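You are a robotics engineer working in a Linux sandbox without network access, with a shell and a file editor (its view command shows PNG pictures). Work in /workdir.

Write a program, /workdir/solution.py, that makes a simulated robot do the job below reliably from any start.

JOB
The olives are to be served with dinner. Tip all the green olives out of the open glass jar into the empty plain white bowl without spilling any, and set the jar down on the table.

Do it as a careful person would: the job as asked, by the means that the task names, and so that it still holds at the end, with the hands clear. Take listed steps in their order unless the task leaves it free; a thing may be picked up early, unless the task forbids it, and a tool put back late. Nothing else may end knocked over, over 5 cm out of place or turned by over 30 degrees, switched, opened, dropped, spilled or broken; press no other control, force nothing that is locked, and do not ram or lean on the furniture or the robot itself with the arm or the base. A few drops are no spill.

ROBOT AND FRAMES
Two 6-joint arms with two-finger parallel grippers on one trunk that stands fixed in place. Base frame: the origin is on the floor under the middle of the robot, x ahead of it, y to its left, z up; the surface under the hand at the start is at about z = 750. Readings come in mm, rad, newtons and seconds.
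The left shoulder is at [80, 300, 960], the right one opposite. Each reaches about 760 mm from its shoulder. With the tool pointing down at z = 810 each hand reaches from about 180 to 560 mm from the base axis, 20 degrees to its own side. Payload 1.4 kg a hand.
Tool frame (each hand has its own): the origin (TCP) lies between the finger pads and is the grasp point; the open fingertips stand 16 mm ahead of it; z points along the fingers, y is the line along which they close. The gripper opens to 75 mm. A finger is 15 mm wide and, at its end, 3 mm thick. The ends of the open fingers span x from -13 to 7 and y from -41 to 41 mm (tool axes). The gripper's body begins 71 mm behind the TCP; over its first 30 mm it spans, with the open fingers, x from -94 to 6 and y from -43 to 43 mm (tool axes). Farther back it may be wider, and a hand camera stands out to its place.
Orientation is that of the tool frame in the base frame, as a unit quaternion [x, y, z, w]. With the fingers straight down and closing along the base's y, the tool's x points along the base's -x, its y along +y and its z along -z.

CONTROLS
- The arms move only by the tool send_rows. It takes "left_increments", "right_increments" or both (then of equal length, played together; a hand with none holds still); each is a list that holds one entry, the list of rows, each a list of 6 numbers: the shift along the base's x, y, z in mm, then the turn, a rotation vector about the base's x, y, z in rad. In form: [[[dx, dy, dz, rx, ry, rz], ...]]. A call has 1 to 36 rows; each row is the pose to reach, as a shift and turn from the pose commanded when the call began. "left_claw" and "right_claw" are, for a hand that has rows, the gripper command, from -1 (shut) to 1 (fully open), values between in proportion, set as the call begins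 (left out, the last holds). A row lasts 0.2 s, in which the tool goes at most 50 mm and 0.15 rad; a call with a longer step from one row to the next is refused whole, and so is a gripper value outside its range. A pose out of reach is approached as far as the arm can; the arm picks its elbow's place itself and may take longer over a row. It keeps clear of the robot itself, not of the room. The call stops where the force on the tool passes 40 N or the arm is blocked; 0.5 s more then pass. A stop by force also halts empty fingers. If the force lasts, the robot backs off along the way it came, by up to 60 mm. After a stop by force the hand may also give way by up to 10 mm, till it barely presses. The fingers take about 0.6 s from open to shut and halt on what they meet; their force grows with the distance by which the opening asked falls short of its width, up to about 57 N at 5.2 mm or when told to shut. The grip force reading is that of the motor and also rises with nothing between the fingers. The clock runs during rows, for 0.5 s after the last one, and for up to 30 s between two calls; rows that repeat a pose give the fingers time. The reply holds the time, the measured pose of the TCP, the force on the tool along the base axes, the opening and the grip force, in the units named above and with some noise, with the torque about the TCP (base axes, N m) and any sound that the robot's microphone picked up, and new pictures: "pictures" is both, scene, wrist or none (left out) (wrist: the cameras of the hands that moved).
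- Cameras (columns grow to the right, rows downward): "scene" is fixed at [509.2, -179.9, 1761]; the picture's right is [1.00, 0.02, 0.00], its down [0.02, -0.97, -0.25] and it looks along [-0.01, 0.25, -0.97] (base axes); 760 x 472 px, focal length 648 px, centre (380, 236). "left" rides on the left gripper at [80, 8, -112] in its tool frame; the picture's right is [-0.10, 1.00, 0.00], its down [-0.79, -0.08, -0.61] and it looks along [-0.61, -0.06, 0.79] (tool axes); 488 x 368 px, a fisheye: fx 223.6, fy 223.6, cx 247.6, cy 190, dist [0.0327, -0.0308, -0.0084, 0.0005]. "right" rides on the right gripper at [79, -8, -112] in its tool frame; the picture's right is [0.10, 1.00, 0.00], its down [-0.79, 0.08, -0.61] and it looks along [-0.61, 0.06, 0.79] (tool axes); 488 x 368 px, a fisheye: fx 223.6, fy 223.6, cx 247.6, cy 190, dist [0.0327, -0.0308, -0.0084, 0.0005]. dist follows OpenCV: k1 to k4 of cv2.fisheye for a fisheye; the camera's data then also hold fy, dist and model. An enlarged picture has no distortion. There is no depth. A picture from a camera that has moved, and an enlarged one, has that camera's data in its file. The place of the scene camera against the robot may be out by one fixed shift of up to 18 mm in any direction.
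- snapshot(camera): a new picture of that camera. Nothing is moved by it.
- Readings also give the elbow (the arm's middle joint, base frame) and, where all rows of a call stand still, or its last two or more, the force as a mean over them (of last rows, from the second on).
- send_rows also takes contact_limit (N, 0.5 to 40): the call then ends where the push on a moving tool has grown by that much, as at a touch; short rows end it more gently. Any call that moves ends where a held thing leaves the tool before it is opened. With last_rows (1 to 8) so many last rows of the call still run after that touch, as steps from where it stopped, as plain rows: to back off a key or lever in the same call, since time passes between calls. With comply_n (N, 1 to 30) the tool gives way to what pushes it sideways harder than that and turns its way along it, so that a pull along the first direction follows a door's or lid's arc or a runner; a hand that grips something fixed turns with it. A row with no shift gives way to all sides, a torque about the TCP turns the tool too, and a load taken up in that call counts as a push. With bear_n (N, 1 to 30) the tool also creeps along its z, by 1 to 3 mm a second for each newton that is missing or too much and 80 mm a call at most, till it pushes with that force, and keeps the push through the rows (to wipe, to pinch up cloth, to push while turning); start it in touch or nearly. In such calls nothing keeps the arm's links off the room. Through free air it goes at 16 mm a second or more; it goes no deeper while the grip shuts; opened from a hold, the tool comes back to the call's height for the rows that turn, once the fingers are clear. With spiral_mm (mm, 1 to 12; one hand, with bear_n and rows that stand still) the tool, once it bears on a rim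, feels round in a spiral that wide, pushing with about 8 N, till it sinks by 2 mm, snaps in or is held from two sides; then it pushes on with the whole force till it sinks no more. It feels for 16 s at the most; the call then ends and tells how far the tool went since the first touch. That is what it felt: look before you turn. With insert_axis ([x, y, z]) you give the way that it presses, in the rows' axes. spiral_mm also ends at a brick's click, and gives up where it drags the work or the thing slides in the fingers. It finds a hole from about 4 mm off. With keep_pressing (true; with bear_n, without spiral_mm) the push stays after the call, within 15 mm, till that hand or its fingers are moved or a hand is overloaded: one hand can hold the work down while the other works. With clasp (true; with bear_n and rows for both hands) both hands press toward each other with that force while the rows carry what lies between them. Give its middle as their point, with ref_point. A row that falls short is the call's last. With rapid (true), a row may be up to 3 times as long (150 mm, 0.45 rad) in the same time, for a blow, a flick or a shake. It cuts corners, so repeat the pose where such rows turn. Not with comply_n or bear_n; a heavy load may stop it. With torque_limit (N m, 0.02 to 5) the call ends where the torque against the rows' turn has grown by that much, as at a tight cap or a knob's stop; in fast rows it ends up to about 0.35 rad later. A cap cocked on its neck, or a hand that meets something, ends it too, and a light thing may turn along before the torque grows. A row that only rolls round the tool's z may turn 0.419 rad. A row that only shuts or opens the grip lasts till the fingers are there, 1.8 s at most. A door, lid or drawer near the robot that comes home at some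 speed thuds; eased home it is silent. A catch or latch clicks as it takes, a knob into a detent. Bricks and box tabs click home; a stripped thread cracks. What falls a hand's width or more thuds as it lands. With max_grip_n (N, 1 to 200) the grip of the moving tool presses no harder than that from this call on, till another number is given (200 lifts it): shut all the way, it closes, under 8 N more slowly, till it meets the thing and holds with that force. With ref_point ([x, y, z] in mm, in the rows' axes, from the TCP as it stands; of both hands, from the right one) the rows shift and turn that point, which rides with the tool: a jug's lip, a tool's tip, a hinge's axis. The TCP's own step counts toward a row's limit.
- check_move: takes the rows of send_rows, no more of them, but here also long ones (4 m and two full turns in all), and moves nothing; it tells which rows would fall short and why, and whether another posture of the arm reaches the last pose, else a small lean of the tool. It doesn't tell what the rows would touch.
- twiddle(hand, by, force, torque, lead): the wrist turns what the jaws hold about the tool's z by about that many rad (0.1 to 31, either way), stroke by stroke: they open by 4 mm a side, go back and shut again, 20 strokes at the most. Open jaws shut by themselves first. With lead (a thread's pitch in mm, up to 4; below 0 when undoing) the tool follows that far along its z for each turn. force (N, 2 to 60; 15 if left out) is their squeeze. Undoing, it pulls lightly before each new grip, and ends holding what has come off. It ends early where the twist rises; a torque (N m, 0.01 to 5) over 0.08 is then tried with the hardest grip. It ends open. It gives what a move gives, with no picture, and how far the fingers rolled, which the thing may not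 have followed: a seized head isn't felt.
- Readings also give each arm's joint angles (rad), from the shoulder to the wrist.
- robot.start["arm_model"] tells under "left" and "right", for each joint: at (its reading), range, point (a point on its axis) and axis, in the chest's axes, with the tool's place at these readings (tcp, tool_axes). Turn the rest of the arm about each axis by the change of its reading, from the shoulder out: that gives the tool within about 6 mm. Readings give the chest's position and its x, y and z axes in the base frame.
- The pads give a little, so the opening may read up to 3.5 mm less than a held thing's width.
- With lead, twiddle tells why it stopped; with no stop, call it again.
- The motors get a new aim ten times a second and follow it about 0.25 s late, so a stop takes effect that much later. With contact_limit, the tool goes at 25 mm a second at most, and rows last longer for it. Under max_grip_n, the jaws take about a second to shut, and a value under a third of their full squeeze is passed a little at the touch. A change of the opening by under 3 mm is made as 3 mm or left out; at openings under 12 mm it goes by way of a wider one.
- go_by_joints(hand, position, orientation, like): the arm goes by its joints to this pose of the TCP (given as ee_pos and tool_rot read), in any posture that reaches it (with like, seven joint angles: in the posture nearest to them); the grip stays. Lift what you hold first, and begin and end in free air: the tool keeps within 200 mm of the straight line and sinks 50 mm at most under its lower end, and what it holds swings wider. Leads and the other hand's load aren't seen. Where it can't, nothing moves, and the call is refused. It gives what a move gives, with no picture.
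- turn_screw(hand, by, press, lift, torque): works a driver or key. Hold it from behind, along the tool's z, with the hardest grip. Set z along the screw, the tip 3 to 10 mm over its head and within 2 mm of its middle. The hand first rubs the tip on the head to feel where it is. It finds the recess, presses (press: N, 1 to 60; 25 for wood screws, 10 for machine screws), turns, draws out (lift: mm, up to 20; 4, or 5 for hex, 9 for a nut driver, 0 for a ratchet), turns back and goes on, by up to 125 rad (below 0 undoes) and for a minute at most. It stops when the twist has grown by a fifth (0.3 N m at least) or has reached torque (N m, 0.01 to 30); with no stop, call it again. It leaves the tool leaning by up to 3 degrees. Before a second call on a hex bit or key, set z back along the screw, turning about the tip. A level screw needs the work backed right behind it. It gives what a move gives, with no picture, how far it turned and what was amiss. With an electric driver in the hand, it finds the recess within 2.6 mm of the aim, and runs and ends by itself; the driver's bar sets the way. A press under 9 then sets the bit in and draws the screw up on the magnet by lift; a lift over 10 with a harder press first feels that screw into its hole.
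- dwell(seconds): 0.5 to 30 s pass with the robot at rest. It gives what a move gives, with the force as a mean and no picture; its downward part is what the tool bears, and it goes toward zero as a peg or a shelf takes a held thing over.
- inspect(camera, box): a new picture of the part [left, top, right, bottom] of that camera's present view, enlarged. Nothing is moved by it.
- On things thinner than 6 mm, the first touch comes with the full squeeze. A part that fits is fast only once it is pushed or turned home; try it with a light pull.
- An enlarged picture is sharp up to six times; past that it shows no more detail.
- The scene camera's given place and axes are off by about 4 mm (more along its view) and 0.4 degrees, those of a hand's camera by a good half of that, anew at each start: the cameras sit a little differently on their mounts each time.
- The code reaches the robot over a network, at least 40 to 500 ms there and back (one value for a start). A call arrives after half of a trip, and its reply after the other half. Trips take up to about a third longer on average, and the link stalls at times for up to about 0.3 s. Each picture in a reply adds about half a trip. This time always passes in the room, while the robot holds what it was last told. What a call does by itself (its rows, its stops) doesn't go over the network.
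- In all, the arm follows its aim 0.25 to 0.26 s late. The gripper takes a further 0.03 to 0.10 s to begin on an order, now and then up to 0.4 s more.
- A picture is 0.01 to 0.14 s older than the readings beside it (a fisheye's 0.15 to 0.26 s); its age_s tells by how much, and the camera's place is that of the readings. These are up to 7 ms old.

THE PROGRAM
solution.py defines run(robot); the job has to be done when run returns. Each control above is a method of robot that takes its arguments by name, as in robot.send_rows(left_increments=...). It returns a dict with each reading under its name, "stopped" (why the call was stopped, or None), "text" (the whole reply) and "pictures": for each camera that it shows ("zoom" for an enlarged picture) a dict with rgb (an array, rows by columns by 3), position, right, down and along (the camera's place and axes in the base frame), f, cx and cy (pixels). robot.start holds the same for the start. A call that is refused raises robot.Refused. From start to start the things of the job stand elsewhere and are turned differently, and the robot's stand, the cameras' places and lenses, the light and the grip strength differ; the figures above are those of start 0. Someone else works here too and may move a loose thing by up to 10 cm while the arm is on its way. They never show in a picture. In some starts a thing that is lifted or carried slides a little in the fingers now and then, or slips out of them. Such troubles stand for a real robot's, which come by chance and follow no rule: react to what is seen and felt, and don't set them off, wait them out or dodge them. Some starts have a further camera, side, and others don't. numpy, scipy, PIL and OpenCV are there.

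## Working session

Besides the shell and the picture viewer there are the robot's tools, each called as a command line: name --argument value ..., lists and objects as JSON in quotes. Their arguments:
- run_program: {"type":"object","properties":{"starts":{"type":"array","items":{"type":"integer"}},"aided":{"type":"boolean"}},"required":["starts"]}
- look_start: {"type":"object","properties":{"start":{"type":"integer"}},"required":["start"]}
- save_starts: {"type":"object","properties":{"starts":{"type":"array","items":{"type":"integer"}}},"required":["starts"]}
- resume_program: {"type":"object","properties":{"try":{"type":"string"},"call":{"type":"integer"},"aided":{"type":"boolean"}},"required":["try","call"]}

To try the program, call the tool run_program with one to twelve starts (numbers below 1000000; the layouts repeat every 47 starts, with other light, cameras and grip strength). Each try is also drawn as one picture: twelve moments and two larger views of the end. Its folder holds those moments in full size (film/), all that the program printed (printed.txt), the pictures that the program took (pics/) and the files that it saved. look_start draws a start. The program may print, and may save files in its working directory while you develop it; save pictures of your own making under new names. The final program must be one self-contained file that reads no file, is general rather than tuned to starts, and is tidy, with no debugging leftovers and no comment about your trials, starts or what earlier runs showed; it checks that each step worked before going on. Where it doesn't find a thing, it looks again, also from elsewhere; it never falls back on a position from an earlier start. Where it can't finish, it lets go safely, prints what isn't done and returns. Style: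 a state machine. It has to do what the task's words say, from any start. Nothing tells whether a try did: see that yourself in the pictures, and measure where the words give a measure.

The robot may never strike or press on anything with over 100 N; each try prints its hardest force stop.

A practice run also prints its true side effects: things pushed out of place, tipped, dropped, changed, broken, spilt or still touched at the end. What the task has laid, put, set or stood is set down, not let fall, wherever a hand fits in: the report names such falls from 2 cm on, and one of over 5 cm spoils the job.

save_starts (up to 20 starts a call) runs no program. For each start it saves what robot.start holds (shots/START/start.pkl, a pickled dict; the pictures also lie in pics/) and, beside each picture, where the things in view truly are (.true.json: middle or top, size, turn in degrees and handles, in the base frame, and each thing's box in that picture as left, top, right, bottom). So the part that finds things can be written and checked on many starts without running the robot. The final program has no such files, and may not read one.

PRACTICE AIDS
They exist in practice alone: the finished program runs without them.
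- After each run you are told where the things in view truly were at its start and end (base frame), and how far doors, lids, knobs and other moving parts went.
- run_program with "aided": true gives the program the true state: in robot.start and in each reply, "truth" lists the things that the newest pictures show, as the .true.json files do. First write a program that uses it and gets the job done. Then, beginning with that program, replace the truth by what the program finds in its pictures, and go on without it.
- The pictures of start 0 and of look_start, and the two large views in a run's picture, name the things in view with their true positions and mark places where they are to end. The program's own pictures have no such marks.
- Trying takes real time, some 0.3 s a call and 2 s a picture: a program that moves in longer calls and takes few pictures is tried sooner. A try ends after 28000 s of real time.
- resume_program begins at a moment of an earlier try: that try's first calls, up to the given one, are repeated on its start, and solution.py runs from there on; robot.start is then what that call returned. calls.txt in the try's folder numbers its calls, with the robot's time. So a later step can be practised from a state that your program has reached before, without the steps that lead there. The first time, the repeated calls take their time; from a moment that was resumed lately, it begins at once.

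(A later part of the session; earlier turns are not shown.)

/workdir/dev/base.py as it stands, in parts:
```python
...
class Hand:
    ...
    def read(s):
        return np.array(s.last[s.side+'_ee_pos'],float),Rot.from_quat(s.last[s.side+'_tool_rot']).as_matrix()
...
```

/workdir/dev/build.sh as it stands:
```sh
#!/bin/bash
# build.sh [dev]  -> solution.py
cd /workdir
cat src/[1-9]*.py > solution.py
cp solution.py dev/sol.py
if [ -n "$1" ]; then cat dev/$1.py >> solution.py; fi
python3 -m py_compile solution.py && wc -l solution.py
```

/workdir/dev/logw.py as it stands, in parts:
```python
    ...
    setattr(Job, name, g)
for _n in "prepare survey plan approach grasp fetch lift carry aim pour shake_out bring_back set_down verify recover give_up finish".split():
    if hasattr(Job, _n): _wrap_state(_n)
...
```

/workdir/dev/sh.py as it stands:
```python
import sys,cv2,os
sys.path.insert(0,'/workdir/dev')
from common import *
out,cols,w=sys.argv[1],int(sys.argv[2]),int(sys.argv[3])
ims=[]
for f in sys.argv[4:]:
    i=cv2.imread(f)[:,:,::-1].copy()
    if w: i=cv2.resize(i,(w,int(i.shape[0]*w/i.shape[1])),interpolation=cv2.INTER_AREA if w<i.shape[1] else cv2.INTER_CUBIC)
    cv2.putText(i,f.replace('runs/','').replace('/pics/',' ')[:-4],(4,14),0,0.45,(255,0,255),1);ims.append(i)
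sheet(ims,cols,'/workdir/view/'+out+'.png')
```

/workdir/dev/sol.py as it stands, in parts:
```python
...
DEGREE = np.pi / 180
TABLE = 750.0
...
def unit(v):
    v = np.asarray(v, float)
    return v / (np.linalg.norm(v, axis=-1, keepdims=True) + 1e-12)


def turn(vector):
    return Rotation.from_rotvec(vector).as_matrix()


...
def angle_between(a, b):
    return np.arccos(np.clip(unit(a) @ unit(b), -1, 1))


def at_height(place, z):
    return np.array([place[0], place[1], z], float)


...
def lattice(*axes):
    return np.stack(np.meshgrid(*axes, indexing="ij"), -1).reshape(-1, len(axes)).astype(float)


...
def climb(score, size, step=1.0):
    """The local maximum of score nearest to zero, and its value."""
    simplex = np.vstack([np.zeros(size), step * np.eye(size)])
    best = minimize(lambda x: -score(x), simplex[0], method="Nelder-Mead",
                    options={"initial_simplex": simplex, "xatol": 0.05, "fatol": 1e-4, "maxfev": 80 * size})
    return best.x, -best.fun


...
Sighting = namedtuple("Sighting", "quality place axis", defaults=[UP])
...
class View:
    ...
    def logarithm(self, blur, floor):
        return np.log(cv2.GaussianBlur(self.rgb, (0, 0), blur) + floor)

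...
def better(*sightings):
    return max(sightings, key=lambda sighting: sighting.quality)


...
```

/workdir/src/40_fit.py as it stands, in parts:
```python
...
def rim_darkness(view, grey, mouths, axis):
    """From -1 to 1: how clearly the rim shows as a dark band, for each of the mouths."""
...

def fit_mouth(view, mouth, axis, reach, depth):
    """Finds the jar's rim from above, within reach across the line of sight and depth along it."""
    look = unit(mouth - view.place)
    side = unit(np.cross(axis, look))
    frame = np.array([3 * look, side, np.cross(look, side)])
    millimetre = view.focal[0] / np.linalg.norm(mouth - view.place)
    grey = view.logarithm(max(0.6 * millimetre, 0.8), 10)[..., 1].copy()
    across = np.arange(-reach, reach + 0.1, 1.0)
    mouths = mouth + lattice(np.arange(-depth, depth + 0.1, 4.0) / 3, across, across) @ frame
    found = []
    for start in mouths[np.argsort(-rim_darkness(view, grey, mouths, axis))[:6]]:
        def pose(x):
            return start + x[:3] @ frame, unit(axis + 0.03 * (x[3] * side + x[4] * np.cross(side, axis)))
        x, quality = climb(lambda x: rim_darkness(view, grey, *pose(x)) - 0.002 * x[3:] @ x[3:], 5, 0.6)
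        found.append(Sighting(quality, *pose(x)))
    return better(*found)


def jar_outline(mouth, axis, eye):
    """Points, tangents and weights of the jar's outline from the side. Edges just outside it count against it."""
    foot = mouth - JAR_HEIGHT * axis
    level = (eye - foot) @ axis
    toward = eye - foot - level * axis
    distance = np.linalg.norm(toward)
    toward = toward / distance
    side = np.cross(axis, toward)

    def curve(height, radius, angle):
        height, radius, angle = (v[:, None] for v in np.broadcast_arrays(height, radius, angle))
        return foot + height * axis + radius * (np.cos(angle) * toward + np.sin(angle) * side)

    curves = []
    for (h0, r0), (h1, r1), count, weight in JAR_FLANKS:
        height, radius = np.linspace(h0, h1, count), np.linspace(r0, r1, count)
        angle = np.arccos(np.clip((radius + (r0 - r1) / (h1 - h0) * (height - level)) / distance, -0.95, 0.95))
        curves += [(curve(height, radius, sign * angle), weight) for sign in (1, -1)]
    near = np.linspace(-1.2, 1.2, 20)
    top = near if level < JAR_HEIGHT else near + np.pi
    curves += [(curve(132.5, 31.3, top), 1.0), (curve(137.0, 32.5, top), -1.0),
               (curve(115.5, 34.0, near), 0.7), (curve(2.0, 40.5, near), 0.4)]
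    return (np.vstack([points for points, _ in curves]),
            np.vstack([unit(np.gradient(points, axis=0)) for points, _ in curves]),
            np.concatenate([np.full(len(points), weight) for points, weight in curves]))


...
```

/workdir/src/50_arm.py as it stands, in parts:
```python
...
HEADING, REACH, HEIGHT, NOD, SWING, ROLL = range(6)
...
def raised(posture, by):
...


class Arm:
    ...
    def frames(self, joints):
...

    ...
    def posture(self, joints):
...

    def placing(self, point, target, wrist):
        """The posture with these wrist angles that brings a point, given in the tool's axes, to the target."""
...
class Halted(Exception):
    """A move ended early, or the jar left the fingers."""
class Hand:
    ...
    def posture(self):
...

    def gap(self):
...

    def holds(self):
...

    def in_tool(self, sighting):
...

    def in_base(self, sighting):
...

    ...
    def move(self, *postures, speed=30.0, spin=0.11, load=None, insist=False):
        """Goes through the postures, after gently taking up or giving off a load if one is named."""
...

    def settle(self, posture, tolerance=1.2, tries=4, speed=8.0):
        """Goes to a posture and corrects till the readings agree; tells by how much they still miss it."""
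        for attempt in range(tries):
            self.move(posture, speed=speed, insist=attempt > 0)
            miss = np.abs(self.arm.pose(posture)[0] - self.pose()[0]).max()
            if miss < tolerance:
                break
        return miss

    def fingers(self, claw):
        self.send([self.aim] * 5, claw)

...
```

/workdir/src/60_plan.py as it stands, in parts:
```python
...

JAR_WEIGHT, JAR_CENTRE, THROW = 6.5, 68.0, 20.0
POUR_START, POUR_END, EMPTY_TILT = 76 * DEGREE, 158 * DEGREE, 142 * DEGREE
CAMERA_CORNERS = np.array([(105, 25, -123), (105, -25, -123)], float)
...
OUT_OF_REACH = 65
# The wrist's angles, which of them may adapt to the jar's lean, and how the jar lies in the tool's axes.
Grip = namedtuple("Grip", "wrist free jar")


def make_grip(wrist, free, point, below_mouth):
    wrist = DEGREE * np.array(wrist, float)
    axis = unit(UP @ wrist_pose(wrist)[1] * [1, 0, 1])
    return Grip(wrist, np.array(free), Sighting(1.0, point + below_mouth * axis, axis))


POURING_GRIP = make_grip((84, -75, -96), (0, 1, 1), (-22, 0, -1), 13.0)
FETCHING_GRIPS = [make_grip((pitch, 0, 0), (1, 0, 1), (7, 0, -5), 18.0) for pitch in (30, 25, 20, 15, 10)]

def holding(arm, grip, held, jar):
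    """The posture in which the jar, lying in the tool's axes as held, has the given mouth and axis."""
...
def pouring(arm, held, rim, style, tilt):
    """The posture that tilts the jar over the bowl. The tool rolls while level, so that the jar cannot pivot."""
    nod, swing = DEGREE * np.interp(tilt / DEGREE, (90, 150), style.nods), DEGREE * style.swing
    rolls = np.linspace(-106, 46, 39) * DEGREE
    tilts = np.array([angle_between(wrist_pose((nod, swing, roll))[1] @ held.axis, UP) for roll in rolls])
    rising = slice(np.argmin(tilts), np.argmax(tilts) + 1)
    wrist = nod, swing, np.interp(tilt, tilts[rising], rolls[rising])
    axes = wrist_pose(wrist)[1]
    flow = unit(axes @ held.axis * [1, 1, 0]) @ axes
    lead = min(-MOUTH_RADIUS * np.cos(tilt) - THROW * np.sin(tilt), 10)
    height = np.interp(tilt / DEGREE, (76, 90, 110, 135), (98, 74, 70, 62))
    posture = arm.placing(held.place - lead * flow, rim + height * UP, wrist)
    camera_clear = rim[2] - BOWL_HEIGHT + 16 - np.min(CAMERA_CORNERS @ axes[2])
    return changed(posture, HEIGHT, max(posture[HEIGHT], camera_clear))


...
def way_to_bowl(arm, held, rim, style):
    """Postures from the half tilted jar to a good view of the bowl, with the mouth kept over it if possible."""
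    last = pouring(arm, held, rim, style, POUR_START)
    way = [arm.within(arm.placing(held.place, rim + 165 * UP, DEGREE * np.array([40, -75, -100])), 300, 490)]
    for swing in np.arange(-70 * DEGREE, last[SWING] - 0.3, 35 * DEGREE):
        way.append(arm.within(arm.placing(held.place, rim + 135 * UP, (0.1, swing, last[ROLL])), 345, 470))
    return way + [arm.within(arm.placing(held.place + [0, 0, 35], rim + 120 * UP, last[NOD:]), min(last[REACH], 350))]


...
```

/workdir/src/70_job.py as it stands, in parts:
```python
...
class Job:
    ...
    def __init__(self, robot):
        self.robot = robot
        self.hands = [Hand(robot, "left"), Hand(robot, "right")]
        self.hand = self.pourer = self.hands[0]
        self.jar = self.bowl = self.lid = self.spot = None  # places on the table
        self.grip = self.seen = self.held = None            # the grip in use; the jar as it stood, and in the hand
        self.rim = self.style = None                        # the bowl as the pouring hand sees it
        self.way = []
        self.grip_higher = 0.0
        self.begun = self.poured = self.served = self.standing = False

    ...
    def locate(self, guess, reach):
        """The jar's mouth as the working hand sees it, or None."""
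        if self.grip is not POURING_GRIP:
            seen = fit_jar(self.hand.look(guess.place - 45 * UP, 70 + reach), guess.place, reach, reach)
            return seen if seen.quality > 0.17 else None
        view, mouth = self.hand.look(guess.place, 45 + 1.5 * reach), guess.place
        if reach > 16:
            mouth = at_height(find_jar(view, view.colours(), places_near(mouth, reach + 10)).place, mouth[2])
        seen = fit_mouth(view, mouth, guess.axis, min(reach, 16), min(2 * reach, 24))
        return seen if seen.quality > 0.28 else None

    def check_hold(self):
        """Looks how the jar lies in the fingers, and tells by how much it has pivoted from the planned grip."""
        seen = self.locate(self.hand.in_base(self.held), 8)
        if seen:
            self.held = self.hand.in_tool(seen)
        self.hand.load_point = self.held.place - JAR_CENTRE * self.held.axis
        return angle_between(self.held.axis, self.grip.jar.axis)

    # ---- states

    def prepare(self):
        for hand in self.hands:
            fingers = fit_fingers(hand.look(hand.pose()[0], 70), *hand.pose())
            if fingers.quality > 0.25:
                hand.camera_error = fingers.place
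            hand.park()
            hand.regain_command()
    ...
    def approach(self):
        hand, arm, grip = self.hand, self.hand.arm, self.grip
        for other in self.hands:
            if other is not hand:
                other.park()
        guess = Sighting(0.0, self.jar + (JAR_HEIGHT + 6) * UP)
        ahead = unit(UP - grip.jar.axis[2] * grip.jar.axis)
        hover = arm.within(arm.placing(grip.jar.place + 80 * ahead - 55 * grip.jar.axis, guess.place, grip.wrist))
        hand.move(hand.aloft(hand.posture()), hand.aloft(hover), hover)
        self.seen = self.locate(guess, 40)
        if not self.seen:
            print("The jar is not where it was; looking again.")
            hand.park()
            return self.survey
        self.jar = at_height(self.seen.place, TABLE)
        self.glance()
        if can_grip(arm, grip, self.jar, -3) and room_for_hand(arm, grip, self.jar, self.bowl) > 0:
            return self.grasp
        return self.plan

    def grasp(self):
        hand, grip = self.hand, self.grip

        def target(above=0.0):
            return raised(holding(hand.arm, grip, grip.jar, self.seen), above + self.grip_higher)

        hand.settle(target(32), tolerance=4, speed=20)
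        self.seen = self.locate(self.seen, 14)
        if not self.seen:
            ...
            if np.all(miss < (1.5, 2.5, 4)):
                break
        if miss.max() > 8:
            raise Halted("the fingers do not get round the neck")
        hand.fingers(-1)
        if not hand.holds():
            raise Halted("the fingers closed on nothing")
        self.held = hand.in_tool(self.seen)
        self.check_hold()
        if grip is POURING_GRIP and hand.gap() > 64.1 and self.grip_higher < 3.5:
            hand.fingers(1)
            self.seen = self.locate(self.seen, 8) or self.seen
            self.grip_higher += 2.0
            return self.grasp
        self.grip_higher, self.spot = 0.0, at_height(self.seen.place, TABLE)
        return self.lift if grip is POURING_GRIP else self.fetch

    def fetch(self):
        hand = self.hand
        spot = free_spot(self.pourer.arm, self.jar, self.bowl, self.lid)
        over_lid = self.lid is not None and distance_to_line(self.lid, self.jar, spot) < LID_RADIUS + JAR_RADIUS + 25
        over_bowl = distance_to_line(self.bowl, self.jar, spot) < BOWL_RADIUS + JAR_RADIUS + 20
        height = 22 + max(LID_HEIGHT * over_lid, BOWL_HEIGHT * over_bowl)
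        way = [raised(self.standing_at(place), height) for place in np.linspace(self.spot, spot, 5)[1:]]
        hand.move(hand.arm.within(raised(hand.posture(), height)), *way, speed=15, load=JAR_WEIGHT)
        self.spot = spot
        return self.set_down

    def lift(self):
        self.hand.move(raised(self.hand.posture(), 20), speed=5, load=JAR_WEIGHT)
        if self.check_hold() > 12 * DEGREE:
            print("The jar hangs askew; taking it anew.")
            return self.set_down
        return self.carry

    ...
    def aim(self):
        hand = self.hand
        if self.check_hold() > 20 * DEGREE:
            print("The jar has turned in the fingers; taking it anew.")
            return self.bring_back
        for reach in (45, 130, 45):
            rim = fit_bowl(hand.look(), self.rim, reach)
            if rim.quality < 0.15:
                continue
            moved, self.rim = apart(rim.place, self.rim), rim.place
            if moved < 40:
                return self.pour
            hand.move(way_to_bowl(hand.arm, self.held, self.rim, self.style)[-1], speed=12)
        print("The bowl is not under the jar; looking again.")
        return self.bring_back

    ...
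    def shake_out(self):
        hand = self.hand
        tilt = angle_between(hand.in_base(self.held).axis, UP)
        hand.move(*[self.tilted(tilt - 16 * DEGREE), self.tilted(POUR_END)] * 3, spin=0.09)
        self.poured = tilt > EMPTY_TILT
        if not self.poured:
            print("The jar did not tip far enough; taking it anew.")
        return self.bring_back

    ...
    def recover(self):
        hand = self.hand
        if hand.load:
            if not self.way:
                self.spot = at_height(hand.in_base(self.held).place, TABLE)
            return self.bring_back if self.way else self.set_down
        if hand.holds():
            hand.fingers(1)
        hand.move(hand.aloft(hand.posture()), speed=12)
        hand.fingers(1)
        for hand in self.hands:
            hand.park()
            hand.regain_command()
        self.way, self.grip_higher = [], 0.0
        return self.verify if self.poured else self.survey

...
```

View /workdir/view/a.png

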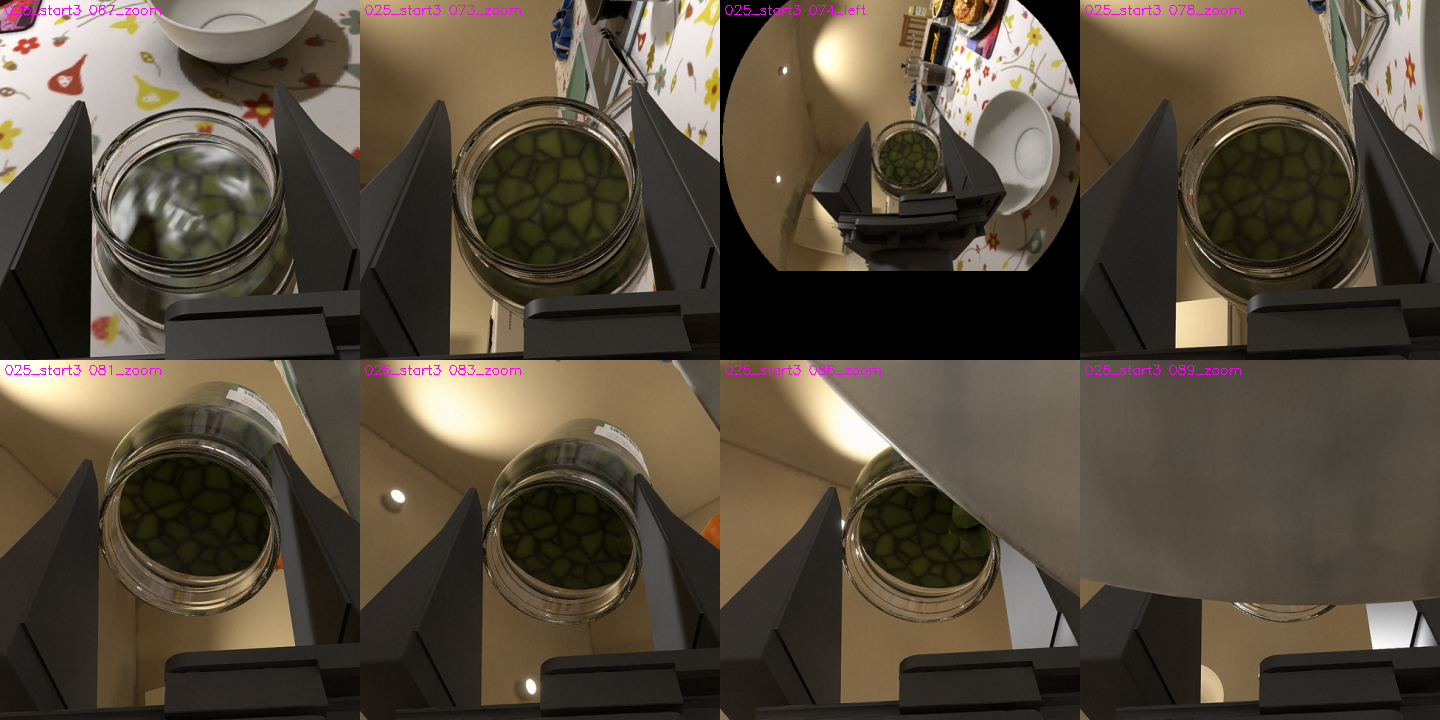

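```bash
cd /workdir && python3 - <<'E'
import re
def sub(f,a,b):
    s=open(f).read(); assert s.count(a)==1,(f,a[:50],s.count(a)); open(f,'w').write(s.replace(a,b))
def block(f,start,end,new):
    s=open(f).read(); i=s.index(start); j=s.index(end,i); open(f,'w').write(s[:i]+new+s[j:])
open('dev/ed.py','w').write('''def sub(f,a,b):
    f='/workdir/'+f;s=open(f).read(); assert s.count(a)==1,(f,a[:50],s.count(a)); open(f,'w').write(s.replace(a,b))
def block(f,start,end,new):
    f='/workdir/'+f;s=open(f).read(); i=s.index(start); j=s.index(end,i+1); open(f,'w').write(s[:i]+new+s[j:])
''')
block('src/40_fit.py','def fit_mouth(','def jar_outline(','''def fit_mouth(view, mouth, axes, reach, depth):
    """Finds the jar's rim from above, near one of the axes, within reach across the line of sight and depth along it."""
    look = unit(mouth - view.place)
    side = unit(np.cross(axes[0], look))
    frame = np.array([3 * look, side, np.cross(look, side)])
    millimetre = view.focal[0] / np.linalg.norm(mouth - view.place)
    grey = view.logarithm(max(0.6 * millimetre, 0.8), 10)[..., 1].copy()
    across = np.arange(-reach, reach + 0.1, 1.0)
    mouths = mouth + lattice(np.arange(-depth, depth + 0.1, 4.0) / 3, across, across) @ frame

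    def score(places, axis):
        return rim_darkness(view, grey, places, axis) - 0.03 * ((places - mouth) @ look / depth) ** 2
    found = []
    for k in np.argsort([-score(mouths, axis) for axis in axes], axis=None)[:8]:
        start, axis = mouths[k % len(mouths)], axes[k // len(mouths)]

        def pose(x):
            return start + x[:3] @ frame, unit(axis + 0.03 * (x[3] * side + x[4] * np.cross(side, axis)))
        x, quality = climb(lambda x: score(*pose(x)) - 0.002 * x[3:] @ x[3:], 5, 0.6)
        found.append(Sighting(quality, *pose(x)))
    return better(*found)


''')
sub('src/50_arm.py','''    def fingers(self, claw):''','''    def nudge(self, shift):
        """Shifts the tool a little without the shoulder and the elbow, which stick and then jump."""
        joints = self.joints()
        place, _, places, hinges = self.arm.frames(joints)
        levers = np.cross(hinges, place - places).T * [1, 0, 0, 1, 1, 0]
        change = levers.T @ np.linalg.solve(levers @ levers.T + 40 ** 2 * np.eye(3), shift)
        self.move(self.arm.posture(joints + change), insist=True)

    def fingers(self, claw):''')
sub('src/60_plan.py','(0, 1, 1), (-22, 0, -1), 13.0)','(0, 1, 1), (-10.5, 0, 10.5), 12.0)')
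sub('src/60_plan.py','(98, 74, 70, 62)','(104, 76, 70, 62)')
sub('src/60_plan.py','(0.1, swing, last[ROLL])','(0, swing, last[ROLL])')
sub('src/60_plan.py','JAR_WEIGHT, JAR_CENTRE, THROW = 6.5, 68.0, 20.0','JAR_WEIGHT, JAR_CENTRE, THROW, SEATED_GAP = 6.5, 68.0, 20.0, 63.5')
J='src/70_job.py'
sub(J,'''        self.grip = self.seen = self.held = None            # the grip in use; the jar as it stood, and in the hand
''','''        self.grip = self.seen = None                        # the grip in use and the jar as that hand saw it
        self.taken = self.held = None                       # the jar in the tool's axes, when gripped and now
''')
sub(J,'''        self.grip_higher = 0.0
        self.begun''','''        self.begun''')
sub(J,'fit_mouth(view, mouth, guess.axis, min','fit_mouth(view, mouth, [guess.axis], min')
block(J,'    def check_hold(','    # ---- states','''    def hold_is_good(self):
        """Looks how the jar lies in the fingers, and tells whether it still lies about as it was gripped."""
        hand, jar = self.hand, self.hand.in_base(self.taken)
        axes = [turn(pivot * hand.pose()[1][:, 1]) @ jar.axis for pivot in np.arange(-12, 70, 6) * DEGREE]
        seen = fit_mouth(hand.look(jar.place, 57), jar.place, axes, 9, 4)
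        if seen.quality > 0.25:
            self.held = hand.in_tool(seen)
            hand.load_point = self.held.place - JAR_CENTRE * self.held.axis
        return angle_between(self.held.axis, self.taken.axis) < 16 * DEGREE

''')
sub(J,'''            return self.grasp
        return self.plan
''','''            return self.descend
        return self.plan
''')
block(J,'    def grasp(self):','    def fetch(self):','''    def descend(self):
        hand, grip = self.hand, self.grip
        for above, tolerance, reach in ((32, 4, 14), (9, 3, 8)):
            hand.settle(raised(holding(hand.arm, grip, grip.jar, self.seen), above), tolerance)
            self.seen = self.locate(self.seen, reach)
            if not self.seen:
                raise Halted("the jar is no longer under the fingers")
        hand.settle(holding(hand.arm, grip, grip.jar, self.seen), 3)
        return self.grasp

    def grasp(self):
        hand, grip = self.hand, self.grip
        for tries_left in range(6, -1, -1):
            self.seen = self.locate(self.seen, 8)
            if not self.seen:
                raise Halted("the jar is no longer between the fingers")
            miss = hand.in_tool(self.seen).place - grip.jar.place
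            if np.all(np.abs(miss) < grip.tolerance) or not tries_left:
                break
            if np.abs(miss).max() > 5:
                hand.settle(holding(hand.arm, grip, grip.jar, self.seen), 3)
            else:
                hand.nudge(hand.pose()[1] @ miss)
        if np.any(np.abs(miss) > 2 * grip.tolerance):
            raise Halted("the fingers do not get round the neck")
        hand.fingers(-1)
        if not hand.holds():
            raise Halted("the fingers closed on nothing")
        self.taken = self.held = hand.in_tool(self.seen)._replace(place=grip.jar.place + miss * [1, 0, 1])
        hand.load_point = self.held.place - JAR_CENTRE * self.held.axis
        self.spot = at_height(self.seen.place, TABLE)
        if grip is not POURING_GRIP:
            return self.fetch
        return self.seat if hand.gap() > SEATED_GAP else self.lift

    def seat(self):
        """The neck is not quite round and pivots if held across its wider parts. Rocking the hand turns it home."""
        hand = self.hand
        here, pads = hand.posture(), self.held._replace(place=self.held.place - 6 * self.held.axis)
        rock = [hand.arm.placing(pads.place, hand.in_base(pads).place, here[NOD:] + [0, angle, 0])
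                for angle in DEGREE * np.array([12, 24, 24, 12, 0])]
        for _ in range(6):
            hand.move(*rock, spin=0.08)
            if hand.gap() < SEATED_GAP - 0.1:
                break
        hand.fingers(1)
        return self.grasp

''')
sub(J,'''        if self.check_hold() > 12 * DEGREE:''','''        if not self.hold_is_good():''')
sub(J,'''        if self.check_hold() > 20 * DEGREE:''','''        if not self.hold_is_good():''')
sub(J,'''            self.check_hold()
        return self.shake_out''','''            if last < HIDDEN_TILT and not self.hold_is_good():
                print("The jar has turned in the fingers; taking it anew.")
                return self.bring_back
        return self.shake_out''')
sub(J,'''        self.poured = tilt > EMPTY_TILT
''','''        hand.move(*map(self.tilted, np.linspace(tilt, 100 * DEGREE, 5)[1:]), speed=12, spin=0.08)
        self.poured = self.hold_is_good() and tilt > EMPTY_TILT
''')
sub(J,'''        hand = self.hand
        self.check_hold()
''','''        hand = self.hand
        if self.grip is POURING_GRIP:
            self.hold_is_good()
''')
sub(J,'self.way, self.grip_higher = [], 0.0','self.way = []')
P='src/60_plan.py'
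sub(P,'POUR_START, POUR_END, EMPTY_TILT = 76 * DEGREE, 158 * DEGREE, 142 * DEGREE','POUR_START, HIDDEN_TILT, EMPTY_TILT, POUR_END = DEGREE * np.array([76, 125, 142, 158])')
sub(P,'''# The wrist's angles, which of them may adapt to the jar's lean, and how the jar lies in the tool's axes.
Grip = namedtuple("Grip", "wrist free jar")''','''# The wrist's angles, which of them may adapt to the jar's lean, how the jar lies in the tool's axes and how exactly.
Grip = namedtuple("Grip", "wrist free jar tolerance")''')
sub(P,'def make_grip(wrist, free, point, below_mouth):','def make_grip(wrist, free, point, below_mouth, tolerance):')
sub(P,'point + below_mouth * axis, axis))','point + below_mouth * axis, axis), np.array(tolerance))')
sub(P,'(-10.5, 0, 10.5), 12.0)','(-10.5, 0, 10.5), 12.0, (1.2, 2.5, 2))')
sub(P,'(7, 0, -5), 18.0) for','(7, 0, -5), 18.0, (2, 3, 5)) for')
sub('src/50_arm.py','def settle(self, posture, tolerance=1.2, tries=4, speed=8.0):','def settle(self, posture, tolerance, tries=3, speed=10.0):')
sub('dev/logw.py','approach grasp fetch','approach descend grasp seat fetch')
E
cat > dev/lg.sh <<'E'
#!/bin/bash
# lg.sh RUN [from-pattern] : compact log
cut -c1-250 /workdir/runs/$1/log.txt | sed 's/\.0,/,/g; s/\.0\]/]/g; s/  */ /g; s/\[ /[/g; s/ \]/]/g; s/ from guess \[[^]]*\]//; s/ \[0\. 0\.\]//; s/ [0-9.]*s J/ J/; s/ low [0-9.]*//; s/ 750\.\]/]/g' | if [ -z "$B" ]; then sed 's/ B\[.*//'; else cat; fi | sed -n "/${2:-.}/,\$p"
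E
chmod +x dev/lg.sh; dev/build.sh logw
```

```text
1162 solution.py
```

run_program --starts '[3,16]' --aided true

```text
start 3: the program ran to its end; ended at 136 s after 57 calls; force stops 0; side effects: none; picture: runs/030_start3/film.png
truly, at the start (base frame, mm): jar of green olives middle [534.0, 143.0, 816.0], turned -122.0 degrees; cereal bowl middle [499.0, -116.0, 784.0], turned -101.0 degrees; lid middle [550.0, 250.0, 757.0], turned -90.0 degrees; dinner fork middle [705.0, -383.0, 772.0], turned 19.0 degrees; piece of stuffing middle [763.0, -320.0, 769.0], turned -51.0 degrees; piece of stuffing middle [784.0, -327.0, 768.0], turned -90.0 degrees
truly, at the end (base frame, mm): jar of green olives middle [541.0, 138.0, 816.0], turned -131.0 degrees; cereal bowl middle [499.0, -116.0, 784.0], turned -101.0 degrees; lid middle [550.0, 250.0, 757.0], turned -90.0 degrees
truly, parts that move: burger sauce bottle flip lid turns from 0 (shut) to 150 (open) degrees: -0 at the start, -0 to -0 on the way, -0 at the end
Done: the olives are in the bowl and the jar stands on the table.

start 16: the program ran to its end; ended at 121 s after 48 calls; force stops 0; side effects: none; picture: runs/030_start16/film.png
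truly, at the start (base frame, mm): jar of green olives middle [489.0, 103.0, 816.0], turned -138.0 degrees; cereal bowl middle [559.0, -152.0, 784.0], turned 78.0 degrees; lid middle [500.0, 250.0, 757.0], turned -90.0 degrees; dinner fork middle [655.0, -383.0, 772.0], turned 19.0 degrees; piece of stuffing middle [713.0, -320.0, 769.0], turned -51.0 degrees; piece of stuffing middle [734.0, -327.0, 768.0], turned -90.0 degrees; place mat middle [781.0, -326.0, 752.0], turned -90.0 degrees; dinner plate middle [790.0, -334.0, 765.0], turned -90.0 degrees; stuffed squash middle [803.0, -289.0, 783.0]
truly, at the end (base frame, mm): jar of green olives middle [485.0, 121.0, 816.0], turned -135.0 degrees; cereal bowl middle [559.0, -152.0, 784.0], turned 78.0 degrees; lid middle [500.0, 250.0, 757.0], turned -90.0 degrees; dinner fork middle [655.0, -383.0, 772.0], turned 19.0 degrees
Done: the olives are in the bowl and the jar stands on the table.
```

View /workdir/runs/030_start3/film.png

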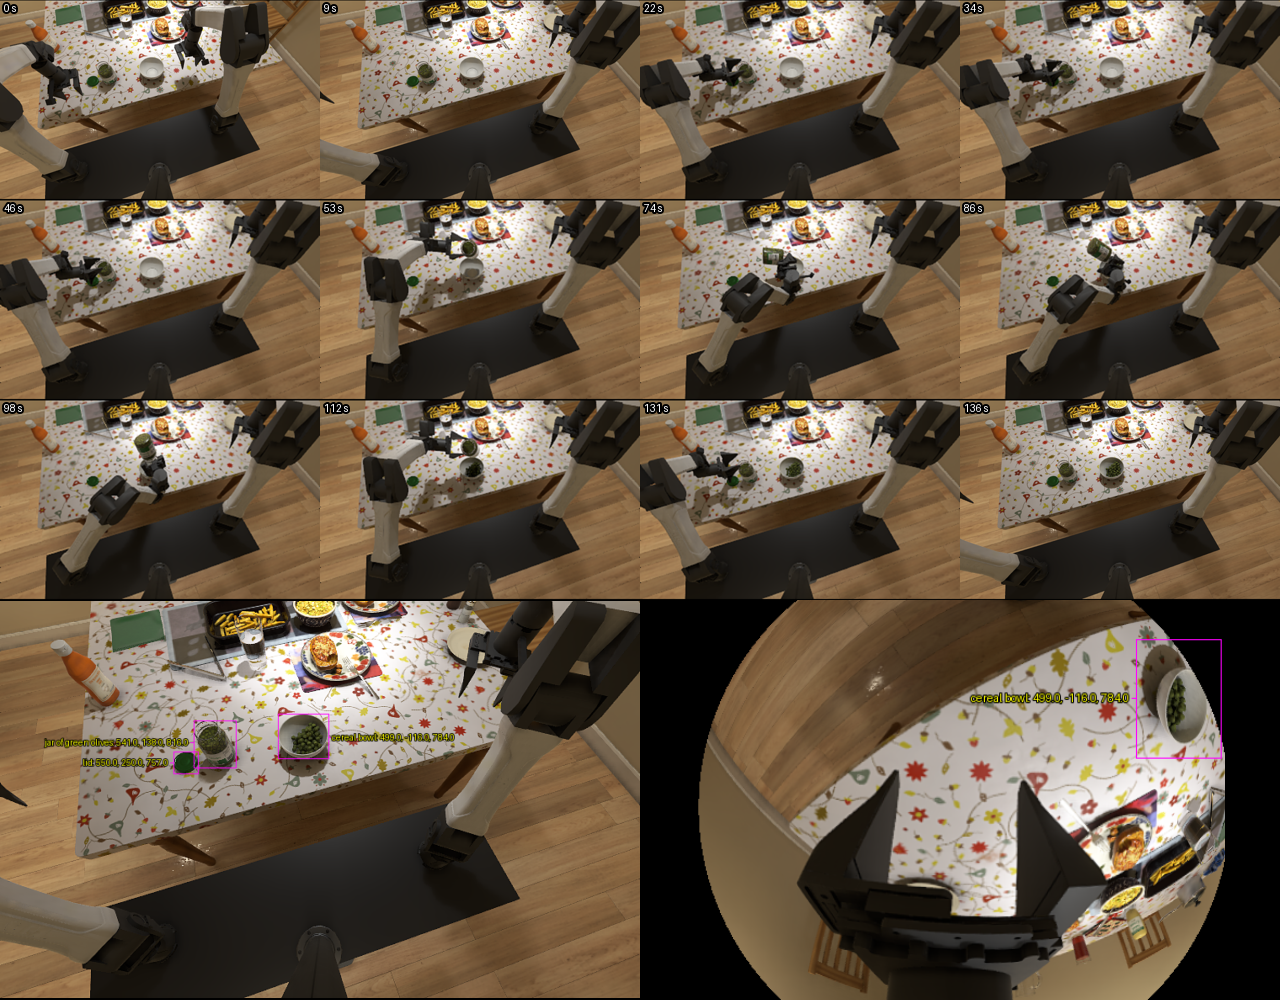

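```bash
cd /workdir; dev/lg.sh 030_start3 '== descend'
```

```text
== descend #10 left jar [529.4 142.2] bowl [510. -120.] lid [558. 242.] 
 #11 move t 19.5 n 13 [529.2 149.5 914.9] err [0.3 -0.1 -0.8] wr [84.2 -73.8 -93.] sag 0.006 W 0.0 gap 75.1 J[534, 143, 816] tilt 0
 #12 fit_mouth q 0.89 [529. 140.1 883.6] [-4.2 0.9] off [-28.4 2.4 10.3] lean [0.3 2.4 1.2] J[534, 143, 816] tilt 0
 #13 move t 22.1 n 7 [527. 146.8 890.6] err [-1.5 -0.7 -2.7] wr [84.3 -75.9 -91.8] sag 0.012 W 0.0 gap 75.1 J[534, 143, 816] tilt 0
 #14 fit_mouth q 0.82 [527.6 141. 885.1] [-2.5 -0.6] off [-5. 0.1 -0.5] lean [-0.4 -1.4 -1.5] J[534, 143, 816] tilt 0
 #15 move t 24.2 n 5 [528.3 149.6 885.3] err [1.2 1.2 -0.7] wr [84.1 -74.7 -93.6] sag 0.013 W 0.0 gap 75.1 J[534, 143, 816] tilt 0
== grasp #15 left jar [529.4 142.2] bowl [510. -120.] lid [558. 242.] 
 #16 fit_mouth q 0.72 [528.2 143.8 886.3] [-2.1 -1.2] off [1.4 0.4 -2.1] lean [-0. -0.7 -0.2] J[534, 143, 816] tilt 0
 #17 move t 26.3 n 5 [524.4 150. 886.9] err [-3.3 -0.4 0.] wr [86.1 -75.2 -93.3] sag 0.015 W 0.0 gap 75.1 J[534, 143, 816] tilt 0
 #18 fit_mouth q 0.60 [527.9 141.6 883.6] [-2.5 0.] off [-2.1 -2.9 1.7] lean [0.5 0.1 1.7] J[534, 143, 816] tilt 0
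 #19 move t 28.4 n 5 [526.1 149. 884.8] err [-0.3 0. 0.5] wr [84.6 -74.6 -93.8] sag 0.024 W 0.0 gap 75.1 J[534, 143, 816] tilt 0
 #20 fit_mouth q 0.68 [528. 142.1 885.2] [-1.8 -0.5] off [1.1 -1.4 -0.8] lean [-0. -0. -0.] J[534, 143, 816] tilt 0
 #21 fingers -1 64.8 55.2 [526.5 149.1 884.9] J[533, 143, 817] tilt 1
== seat #21 left jar [529.4 142.2] bowl [510. -120.] lid [558. 242.] 
 #22 move t 34.3 n 15 [527.1 150.5 884.3] err [0.6 1.4 -0.6] wr [84.5 -74. -94.5] sag 0.018 W 0.0 gap 63.6 J[533, 142, 816] tilt 0
 #23 move t 37.9 n 15 [527.3 150.4 885.1] err [0.8 1.3 0.2] wr [84.6 -73.7 -92.8] sag 0.021 W 0.0 gap 62.9 J[533, 141, 816] tilt 0
 #24 fingers 1 75.1 0.0 [527.2 149.9 885.5] J[533, 141, 816] tilt 0
== grasp #24 left jar [529.4 142.2] bowl [510. -120.] lid [558. 242.] 
 #25 fit_mouth q 0.70 [527.6 140.5 884.8] [-2. -0.4] off [0.9 0.2 1.8] lean [-0.2 1. -0.7] J[533, 141, 816] tilt 0
 #26 fingers -1 62.9 55.0 [527.1 150.1 885.5] J[533, 141, 817] tilt 0
== lift #26 left jar [529.4 142.2] bowl [510. -120.] lid [558. 242.] 
 #27 move t 46.0 n 15 [528.5 149.6 907.5] err [1.4 -1.1 2.5] wr [83.9 -74.5 -93.3] sag 0.109 W 6.1 gap 62.9 J[534, 141, 837] tilt 0
 #28 fit_mouth q 0.47 [526.7 141. 908.7] [-0.5 -0.5] off [2.4 2.3 0.4] lean [-0.6 0. -2.1] J[534, 141, 836] tilt 0
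== carry #28 left jar [529.4 142.2] bowl [510. -120.] lid [558. 242.] 
 #29 find_bowl q 0.79 [510. -120.] J[534, 141, 836] tilt 0
 #29 find_lid q 0.44 [554. 242.] J[534, 141, 836] tilt 0
 #30 move t 52.9 n 27 [481.2 -96.8 994.] err [-0.3 -0.2 2.8] wr [40.5 -74.8 -100.6] sag 0.145 W 5.7 gap 62.9 J[519, -121, 934] tilt 36
 #31 move t 59.3 n 29 [466.9 -121.4 947.] err [-0.1 -0.8 -0.5] wr [0.6 64.8 -102.7] sag 0.102 W 5.7 gap 62.9 J[500, -54, 925] tilt 79
== aim #31 left jar [529.4 142.2] bowl [510. -120.] lid [558. 242.] Style(swing=65, nods=(0, -11), penalty=0) 
 #32 fit_mouth q 0.55 [478.6 -121.3 947.2] [-10.1 -54.9] off [-0. -0. 4.3] lean [-0.3 0.8 -1.2] J[500, -54, 925] tilt 79
 #33 fit_bowl q 0.52 [495.1 -114.8 823.4] J[500, -54, 925] tilt 79
== pour #33 left jar [529.4 142.2] bowl [510. -120.] lid [558. 242.] 
 #34 move t 62.8 n 10 [485.9 -90. 929.] err [-0.7 -0.9 1.9] wr [0.6 65. -104.3] sag 0.094 W 5.5 gap 62.9 J[515, -23, 906] tilt 77
 #35 move t 68.2 n 24 [485.4 -96.8 897.2] err [-0.2 -0. -1.6] wr [0.7 64.7 -87.2] sag 0.096 W 5.7 gap 62.9 J[515, -27, 893] tilt 94
 #36 fit_mouth q 0.52 [495.8 -94. 896.8] [-14. -55.5] off [-2.3 0.4 3.3] lean [-0.1 7.8 -0.2] J[515, -27, 893] tilt 94
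 #37 move t 73.8 n 22 [488.2 -107.9 896.1] err [0.7 -0.8 1.7] wr [-3. 65. -70.5] sag 0.096 W 5.5 gap 62.9 J[519, -40, 907] tilt 107
 #38 fit_mouth q 0.54 [498.2 -105.3 896.6] [-13.5 -53.4] off [-2.2 0. 2.9] lean [-0. 7. -0.1] J[519, -40, 907] tilt 107
 #39 move t 79.8 n 24 [486.4 -115.4 890.8] err [0.8 -0.3 1.6] wr [-5.4 64.8 -53.7] sag 0.095 W 5.2 gap 62.9 J[518, -55, 917] tilt 122
 #40 fit_mouth q 0.62 [496.9 -112.4 891.6] [-13.9 -47.7] off [-2.6 0.5 3.4] lean [-0. 6.7 -0.1] J[518, -55, 917] tilt 122
 #41 move t 85.8 n 24 [482.3 -125.7 890.7] err [0.7 -0.9 6.8] wr [-9.2 64.8 -33.5] sag 0.083 W 4.3 gap 62.9 J[516, -78, 933] tilt 138
 #42 move t 91.8 n 27 [477.3 -123.7 886.7] err [0.1 -0.1 -2.2] wr [-10.5 64.8 -4.1] sag 0.093 W 4.6 gap 62.9 J[512, -105, 944] tilt 163
== shake_out #42 left jar [529.4 142.2] bowl [510. -120.] lid [558. 242.] 
 #43 move t 98.0 n 28 [476.6 -123.3 888.8] err [-0.6 0.3 -0.1] wr [-10.5 64.9 -4.3] sag 0.094 W 4.6 gap 62.9 J[511, -104, 946] tilt 163
 #44 move t 102.4 n 19 [487.4 -104.4 896.8] err [-0.5 -0.5 0.3] wr [-1.6 65.1 -78.2] sag 0.073 W 4.5 gap 62.9 J[517, -36, 901] tilt 101
 #45 fit_mouth q 0.51 [497.4 -101.5 896.9] [-14.1 -54.8] off [-2.4 0.3 2.9] lean [-0.2 8. -0.8] J[517, -36, 901] tilt 101
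== bring_back #45 left jar [529.4 142.2] bowl [510. -120.] lid [558. 242.] 
 #46 move t 105.6 n 10 [491.7 -93.3 925.9] err [0.1 -1.5 -2.1] wr [0.4 64.6 -104.2] sag 0.083 W 4.9 gap 62.9 J[520, -27, 903] tilt 77
 #47 move t 112.2 n 30 [479.4 -96.5 1000.9] err [-2.1 0.1 9.7] wr [39.4 -75.5 -99.6] sag 0.086 W 3.5 gap 62.9 J[517, -124, 943] tilt 38
 #48 move t 116.2 n 17 [528.9 150.1 978.] err [0.2 0.2 -7.] wr [84.8 -74.5 -93.1] sag 0.070 W 4.6 gap 62.9 J[534, 141, 908] tilt 1
 #49 find_bowl q 0.13 [622. -206.] J[534, 141, 908] tilt 1
 #49 find_lid q 0.86 [558. 242.] J[534, 141, 908] tilt 1
 #50 move t 119.2 n 11 [526.7 149.2 917.6] err [-0.4 -0.3 7.5] wr [83.5 -67.9 -93.8] sag 0.063 W 3.3 gap 62.9 J[532, 148, 847] tilt 6
== set_down #50 left jar [529.4 142.2] bowl [510. -120.] lid [558. 242.] 
 #51 fit_mouth q 0.50 [525.3 139.9 918.2] [-1.1 -8.3] off [3. 2.1 0.9] lean [-0.3 -1.3 -1.2] J[532, 148, 847] tilt 6
 #52 move t 123.5 n 15 [530.7 150.2 886.5] err [1.4 0.6 9.5] wr [83.4 -76.6 -92.2] sag 0.047 W 1.8 gap 62.9 J[540, 140, 818] tilt 3
 #53 move t 125.3 n 6 [530.9 150.3 885.8] err [0.1 0.3 -0.7] wr [84. -76.6 -92.2] sag 0.010 W 0.0 gap 62.9 J[539, 140, 818] tilt 2
 #54 fingers 1 75.1 0.0 [531.1 150.8 886.] J[541, 138, 816] tilt 0
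 #55 move t 130.6 n 10 [531.9 150.3 929.2] err [0.5 -0.6 -1.7] wr [83.7 -76.6 -93.2] sag 0.019 W 0.0 gap 75.1 J[541, 138, 816] tilt 0
 #56 move t 136.0 n 24 [338.1 495. 1009.2] err [2.8 2.3 -0.8] wr [89.6 0.1 0.1] sag 0.011 W 0.0 gap 75.1 J[541, 138, 816] tilt 0
== verify #56 left jar [529.4 142.2] bowl [510. -120.] lid [558. 242.] 
 #57 find_heap q 1.00 [508. -134.] J[541, 138, 816] tilt 0
 #57 find_jar q 0.74 [556. 132.] J[541, 138, 816] tilt 0
== finish #57 left jar [529.4 142.2] bowl [510. -120.] lid [558. 242.] 
```

```bash
cd /workdir && P=runs/030_start3/pics; Q=runs/030_start16/pics; python3 dev/sh.py a 4 400 $(ls $P/*_zoom.png | tail -4) $(ls $Q/*_zoom.png | tail -4); python3 - <<'E'
import cv2,glob,numpy as np
ims=[]
for r in ('030_start3','030_start16'):
    f=sorted(glob.glob(f'/workdir/runs/{r}/pics/*_scene.png'))[-1]
    ims.append(cv2.resize(cv2.imread(f)[60:460,200:600],(800,800),interpolation=cv2.INTER_CUBIC))
cv2.imwrite('/workdir/view/b.png',np.hstack(ims))
E
ls runs/030_start3/film; dev/lg.sh 030_start16 '== descend'
```

```text
00_0s.png
01_9s.png
02_22s.png
03_34s.png
04_46s.png
05_53s.png
06_74s.png
07_86s.png
08_98s.png
09_112s.png
10_131s.png
11_136s.png
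== descend #10 left jar [484.9 105.8] bowl [554. -152.] lid [494. 252.] 
 #11 move t 19.9 n 13 [484.7 113. 914.1] err [-0.2 -0.2 0.7] wr [84.3 -73.3 -98.8] sag 0.010 W 0.0 gap 75.0 J[489, 103, 816] tilt 0
 #12 fit_mouth q 0.81 [487. 100.2 883.8] [-1.8 0.1] off [-26.4 -3.6 13.5] lean [1.2 1.8 4.4] J[489, 103, 816] tilt 0
 #13 move t 22.7 n 7 [488.7 107.2 893.7] err [1.5 -0.5 0.1] wr [83.1 -74.8 -94.3] sag 0.015 W 0.0 gap 75.0 J[489, 103, 816] tilt 0
 #14 fit_mouth q 0.72 [486.7 100.2 884.1] [-0.6 1.2] off [-8.5 2.2 1.8] lean [-0.6 1.5 -2.1] J[489, 103, 816] tilt 0
 #15 move t 24.9 n 5 [486.8 108.7 882.6] err [-0.1 1. -2.1] wr [84.1 -76. -95.5] sag 0.019 W 0.0 gap 75.0 J[489, 103, 816] tilt 0
== grasp #15 left jar [484.9 105.8] bowl [554. -152.] lid [494. 252.] 
 #16 fit_mouth q 0.59 [486.7 99.8 882.2] [-1.8 2.4] off [0.7 -0.1 1.4] lean [0.4 1.4 1.4] J[489, 103, 816] tilt 0
 #17 fingers -1 63.0 53.7 [486.4 108.8 883.] J[488, 102, 817] tilt 0
== lift #17 left jar [484.9 105.8] bowl [554. -152.] lid [494. 252.] 
 #18 move t 30.8 n 15 [486.3 108.3 902.4] err [-0.2 -0.8 -0.7] wr [83. -76.9 -96.5] sag 0.112 W 6.6 gap 63.0 J[487, 102, 834] tilt 1
 #19 fit_mouth q 0.40 [486.4 100.8 904.7] [-6.8 3.3] off [2.9 -0.2 -0.6] lean [1.6 1.2 6.1] J[487, 102, 834] tilt 1
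== carry #19 left jar [484.9 105.8] bowl [554. -152.] lid [494. 252.] 
 #20 find_bowl q 0.99 [554. -148.] J[487, 102, 834] tilt 1
 #20 find_lid q 0.08 [866. 426.] J[487, 102, 834] tilt 1
 #21 move t 37.3 n 24 [475.2 -99.7 998.1] err [-1.8 1.3 9.1] wr [40. -75.6 -99.6] sag 0.141 W 5.3 gap 63.0 J[511, -123, 942] tilt 39
 #22 move t 43.8 n 29 [512.7 -149. 941.6] err [0.6 1.2 -3.1] wr [1.5 64.8 -106.9] sag 0.108 W 5.7 gap 63.0 J[532, -83, 919] tilt 75
== aim #22 left jar [484.9 105.8] bowl [554. -148.] lid [494. 252.] Style(swing=65, nods=(0, -11), penalty=0) 
 #23 fit_mouth q 0.39 [521. -151.4 941.6] [-5.4 -55.] off [2.4 0.9 0.5] lean [-0.1 -1.6 -0.2] J[532, -83, 919] tilt 75
 #24 fit_bowl q 0.59 [561.3 -150.8 817.] J[532, -83, 919] tilt 75
== pour #24 left jar [484.9 105.8] bowl [554. -148.] lid [494. 252.] 
 #25 move t 47.6 n 11 [552.8 -122. 924.5] err [-0.6 0.3 3.5] wr [0.1 65.2 -104.6] sag 0.102 W 5.3 gap 63.0 J[566, -55, 904] tilt 76
 #26 move t 52.8 n 23 [553.9 -130.2 892.6] err [0.7 0. -0.7] wr [0.4 64.8 -88.1] sag 0.099 W 5.4 gap 63.0 J[569, -60, 890] tilt 93
 #27 fit_mouth q 0.50 [563. -128.4 892.5] [-9.4 -56.5] off [-1. 0. 1.8] lean [-0.1 6.6 -0.4] J[569, -60, 890] tilt 93
 #28 move t 58.9 n 24 [554.5 -140.6 887.6] err [0.3 1.3 -0.4] wr [-2.3 65.3 -70.9] sag 0.102 W 5.4 gap 63.0 J[570, -72, 901] tilt 107
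 #29 fit_mouth q 0.52 [563. -138.6 887.6] [-8.7 -54.4] off [-1.2 0.2 1.3] lean [-0.1 5.5 -0.3] J[570, -72, 901] tilt 107
 #30 move t 64.7 n 23 [553.7 -150. 886.3] err [0.4 0.6 2.8] wr [-5.4 65.1 -53.8] sag 0.099 W 5.1 gap 63.0 J[571, -89, 915] tilt 122
 #31 fit_mouth q 0.59 [562.6 -147.9 887.1] [-9.6 -48.7] off [-1.6 -0.2 1.7] lean [-0. 5.4 -0.] J[571, -89, 915] tilt 122
 #32 move t 70.8 n 24 [551.4 -161.3 886.] err [1.2 -1.1 8.1] wr [-9.2 64.7 -34.2] sag 0.088 W 4.1 gap 63.0 J[570, -112, 929] tilt 138
 #33 move t 76.6 n 26 [546.7 -158.7 880.4] err [0.5 1.4 -2.] wr [-10.4 65.4 -5.5] sag 0.102 W 4.4 gap 63.0 J[568, -136, 938] tilt 164
== shake_out #33 left jar [484.9 105.8] bowl [554. -148.] lid [494. 252.] 
 #34 move t 82.8 n 27 [547.5 -161.5 888.] err [1.3 -1.4 5.6] wr [-11.5 64.6 -5.5] sag 0.086 W 3.7 gap 63.0 J[569, -139, 945] tilt 163
 #35 move t 87.0 n 18 [553.6 -138. 881.7] err [-1. 0.9 -7.9] wr [-0.4 65.3 -78.6] sag 0.081 W 4.7 gap 63.0 J[568, -70, 889] tilt 101
 #36 fit_mouth q 0.47 [561.8 -136.4 881.7] [-9.5 -55.5] off [-0.9 -0. 0.9] lean [0.1 6.6 0.2] J[568, -70, 889] tilt 101
== bring_back #36 left jar [484.9 105.8] bowl [554. -148.] lid [494. 252.] 
 #37 move t 90.2 n 10 [557.9 -127.4 921.] err [0.4 -1.3 0.1] wr [0.2 64.9 -105.6] sag 0.084 W 4.7 gap 63.0 J[572, -61, 899] tilt 75
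 #38 move t 97.1 n 31 [476.8 -101.1 993.5] err [-0.2 -0.1 4.5] wr [38.3 -75.4 -101.1] sag 0.088 W 4.0 gap 63.0 J[512, -126, 938] tilt 39
 #39 move t 101.0 n 15 [485.9 107. 984.] err [-0.7 -1.7 -1.] wr [82.7 -76.8 -96.9] sag 0.079 W 4.2 gap 63.0 J[486, 100, 916] tilt 1
 #40 find_bowl q 0.18 [474. -266.] J[486, 100, 916] tilt 1
 #40 find_lid q 0.13 [478. 274.] J[486, 100, 916] tilt 1
 #41 move t 104.1 n 11 [484.9 107.3 909.5] err [-1.9 -0.4 4.7] wr [84.8 -71.7 -93.9] sag 0.062 W 3.4 gap 63.0 J[487, 106, 841] tilt 5
== set_down #41 left jar [484.9 105.8] bowl [554. -148.] lid [494. 252.] 
 #42 fit_mouth q 0.35 [483.8 98.1 905.] [-2.7 5.] off [-2.5 0.9 2.8] lean [0.3 8.2 1.2] J[487, 106, 841] tilt 5
 #43 move t 107.8 n 12 [486. 108.9 887.7] err [-1.7 0.1 6.6] wr [84. -69.8 -95.7] sag 0.049 W 2.3 gap 63.0 J[487, 109, 820] tilt 7
 #44 move t 109.8 n 7 [486.4 108.8 886.6] err [0.1 0.2 -1.4] wr [84.1 -69.7 -95.8] sag 0.008 W 0.0 gap 63.0 J[487, 109, 820] tilt 7
 #45 fingers 1 75.0 0.0 [486.3 108.5 886.8] J[485, 121, 816] tilt 0
 #46 move t 115.0 n 10 [485.8 109. 931.2] err [-0.5 0.4 -0.9] wr [84.9 -69.7 -95.6] sag 0.023 W 0.0 gap 75.0 J[485, 121, 816] tilt 0
 #47 move t 120.3 n 23 [335.7 494.6 1008.5] err [0.6 1.9 -1.5] wr [89.6 0.2 -0.] sag 0.013 W 0.0 gap 75.0 J[485, 121, 816] tilt 0
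== verify #47 left jar [484.9 105.8] bowl [554. -148.] lid [494. 252.] 
 #48 find_heap q 1.00 [552. -178.] J[485, 121, 816] tilt 0
 #48 find_jar q 0.82 [486. 122.] J[485, 121, 816] tilt 0
== finish #48 left jar [484.9 105.8] bowl [554. -148.] lid [494. 252.] 
```

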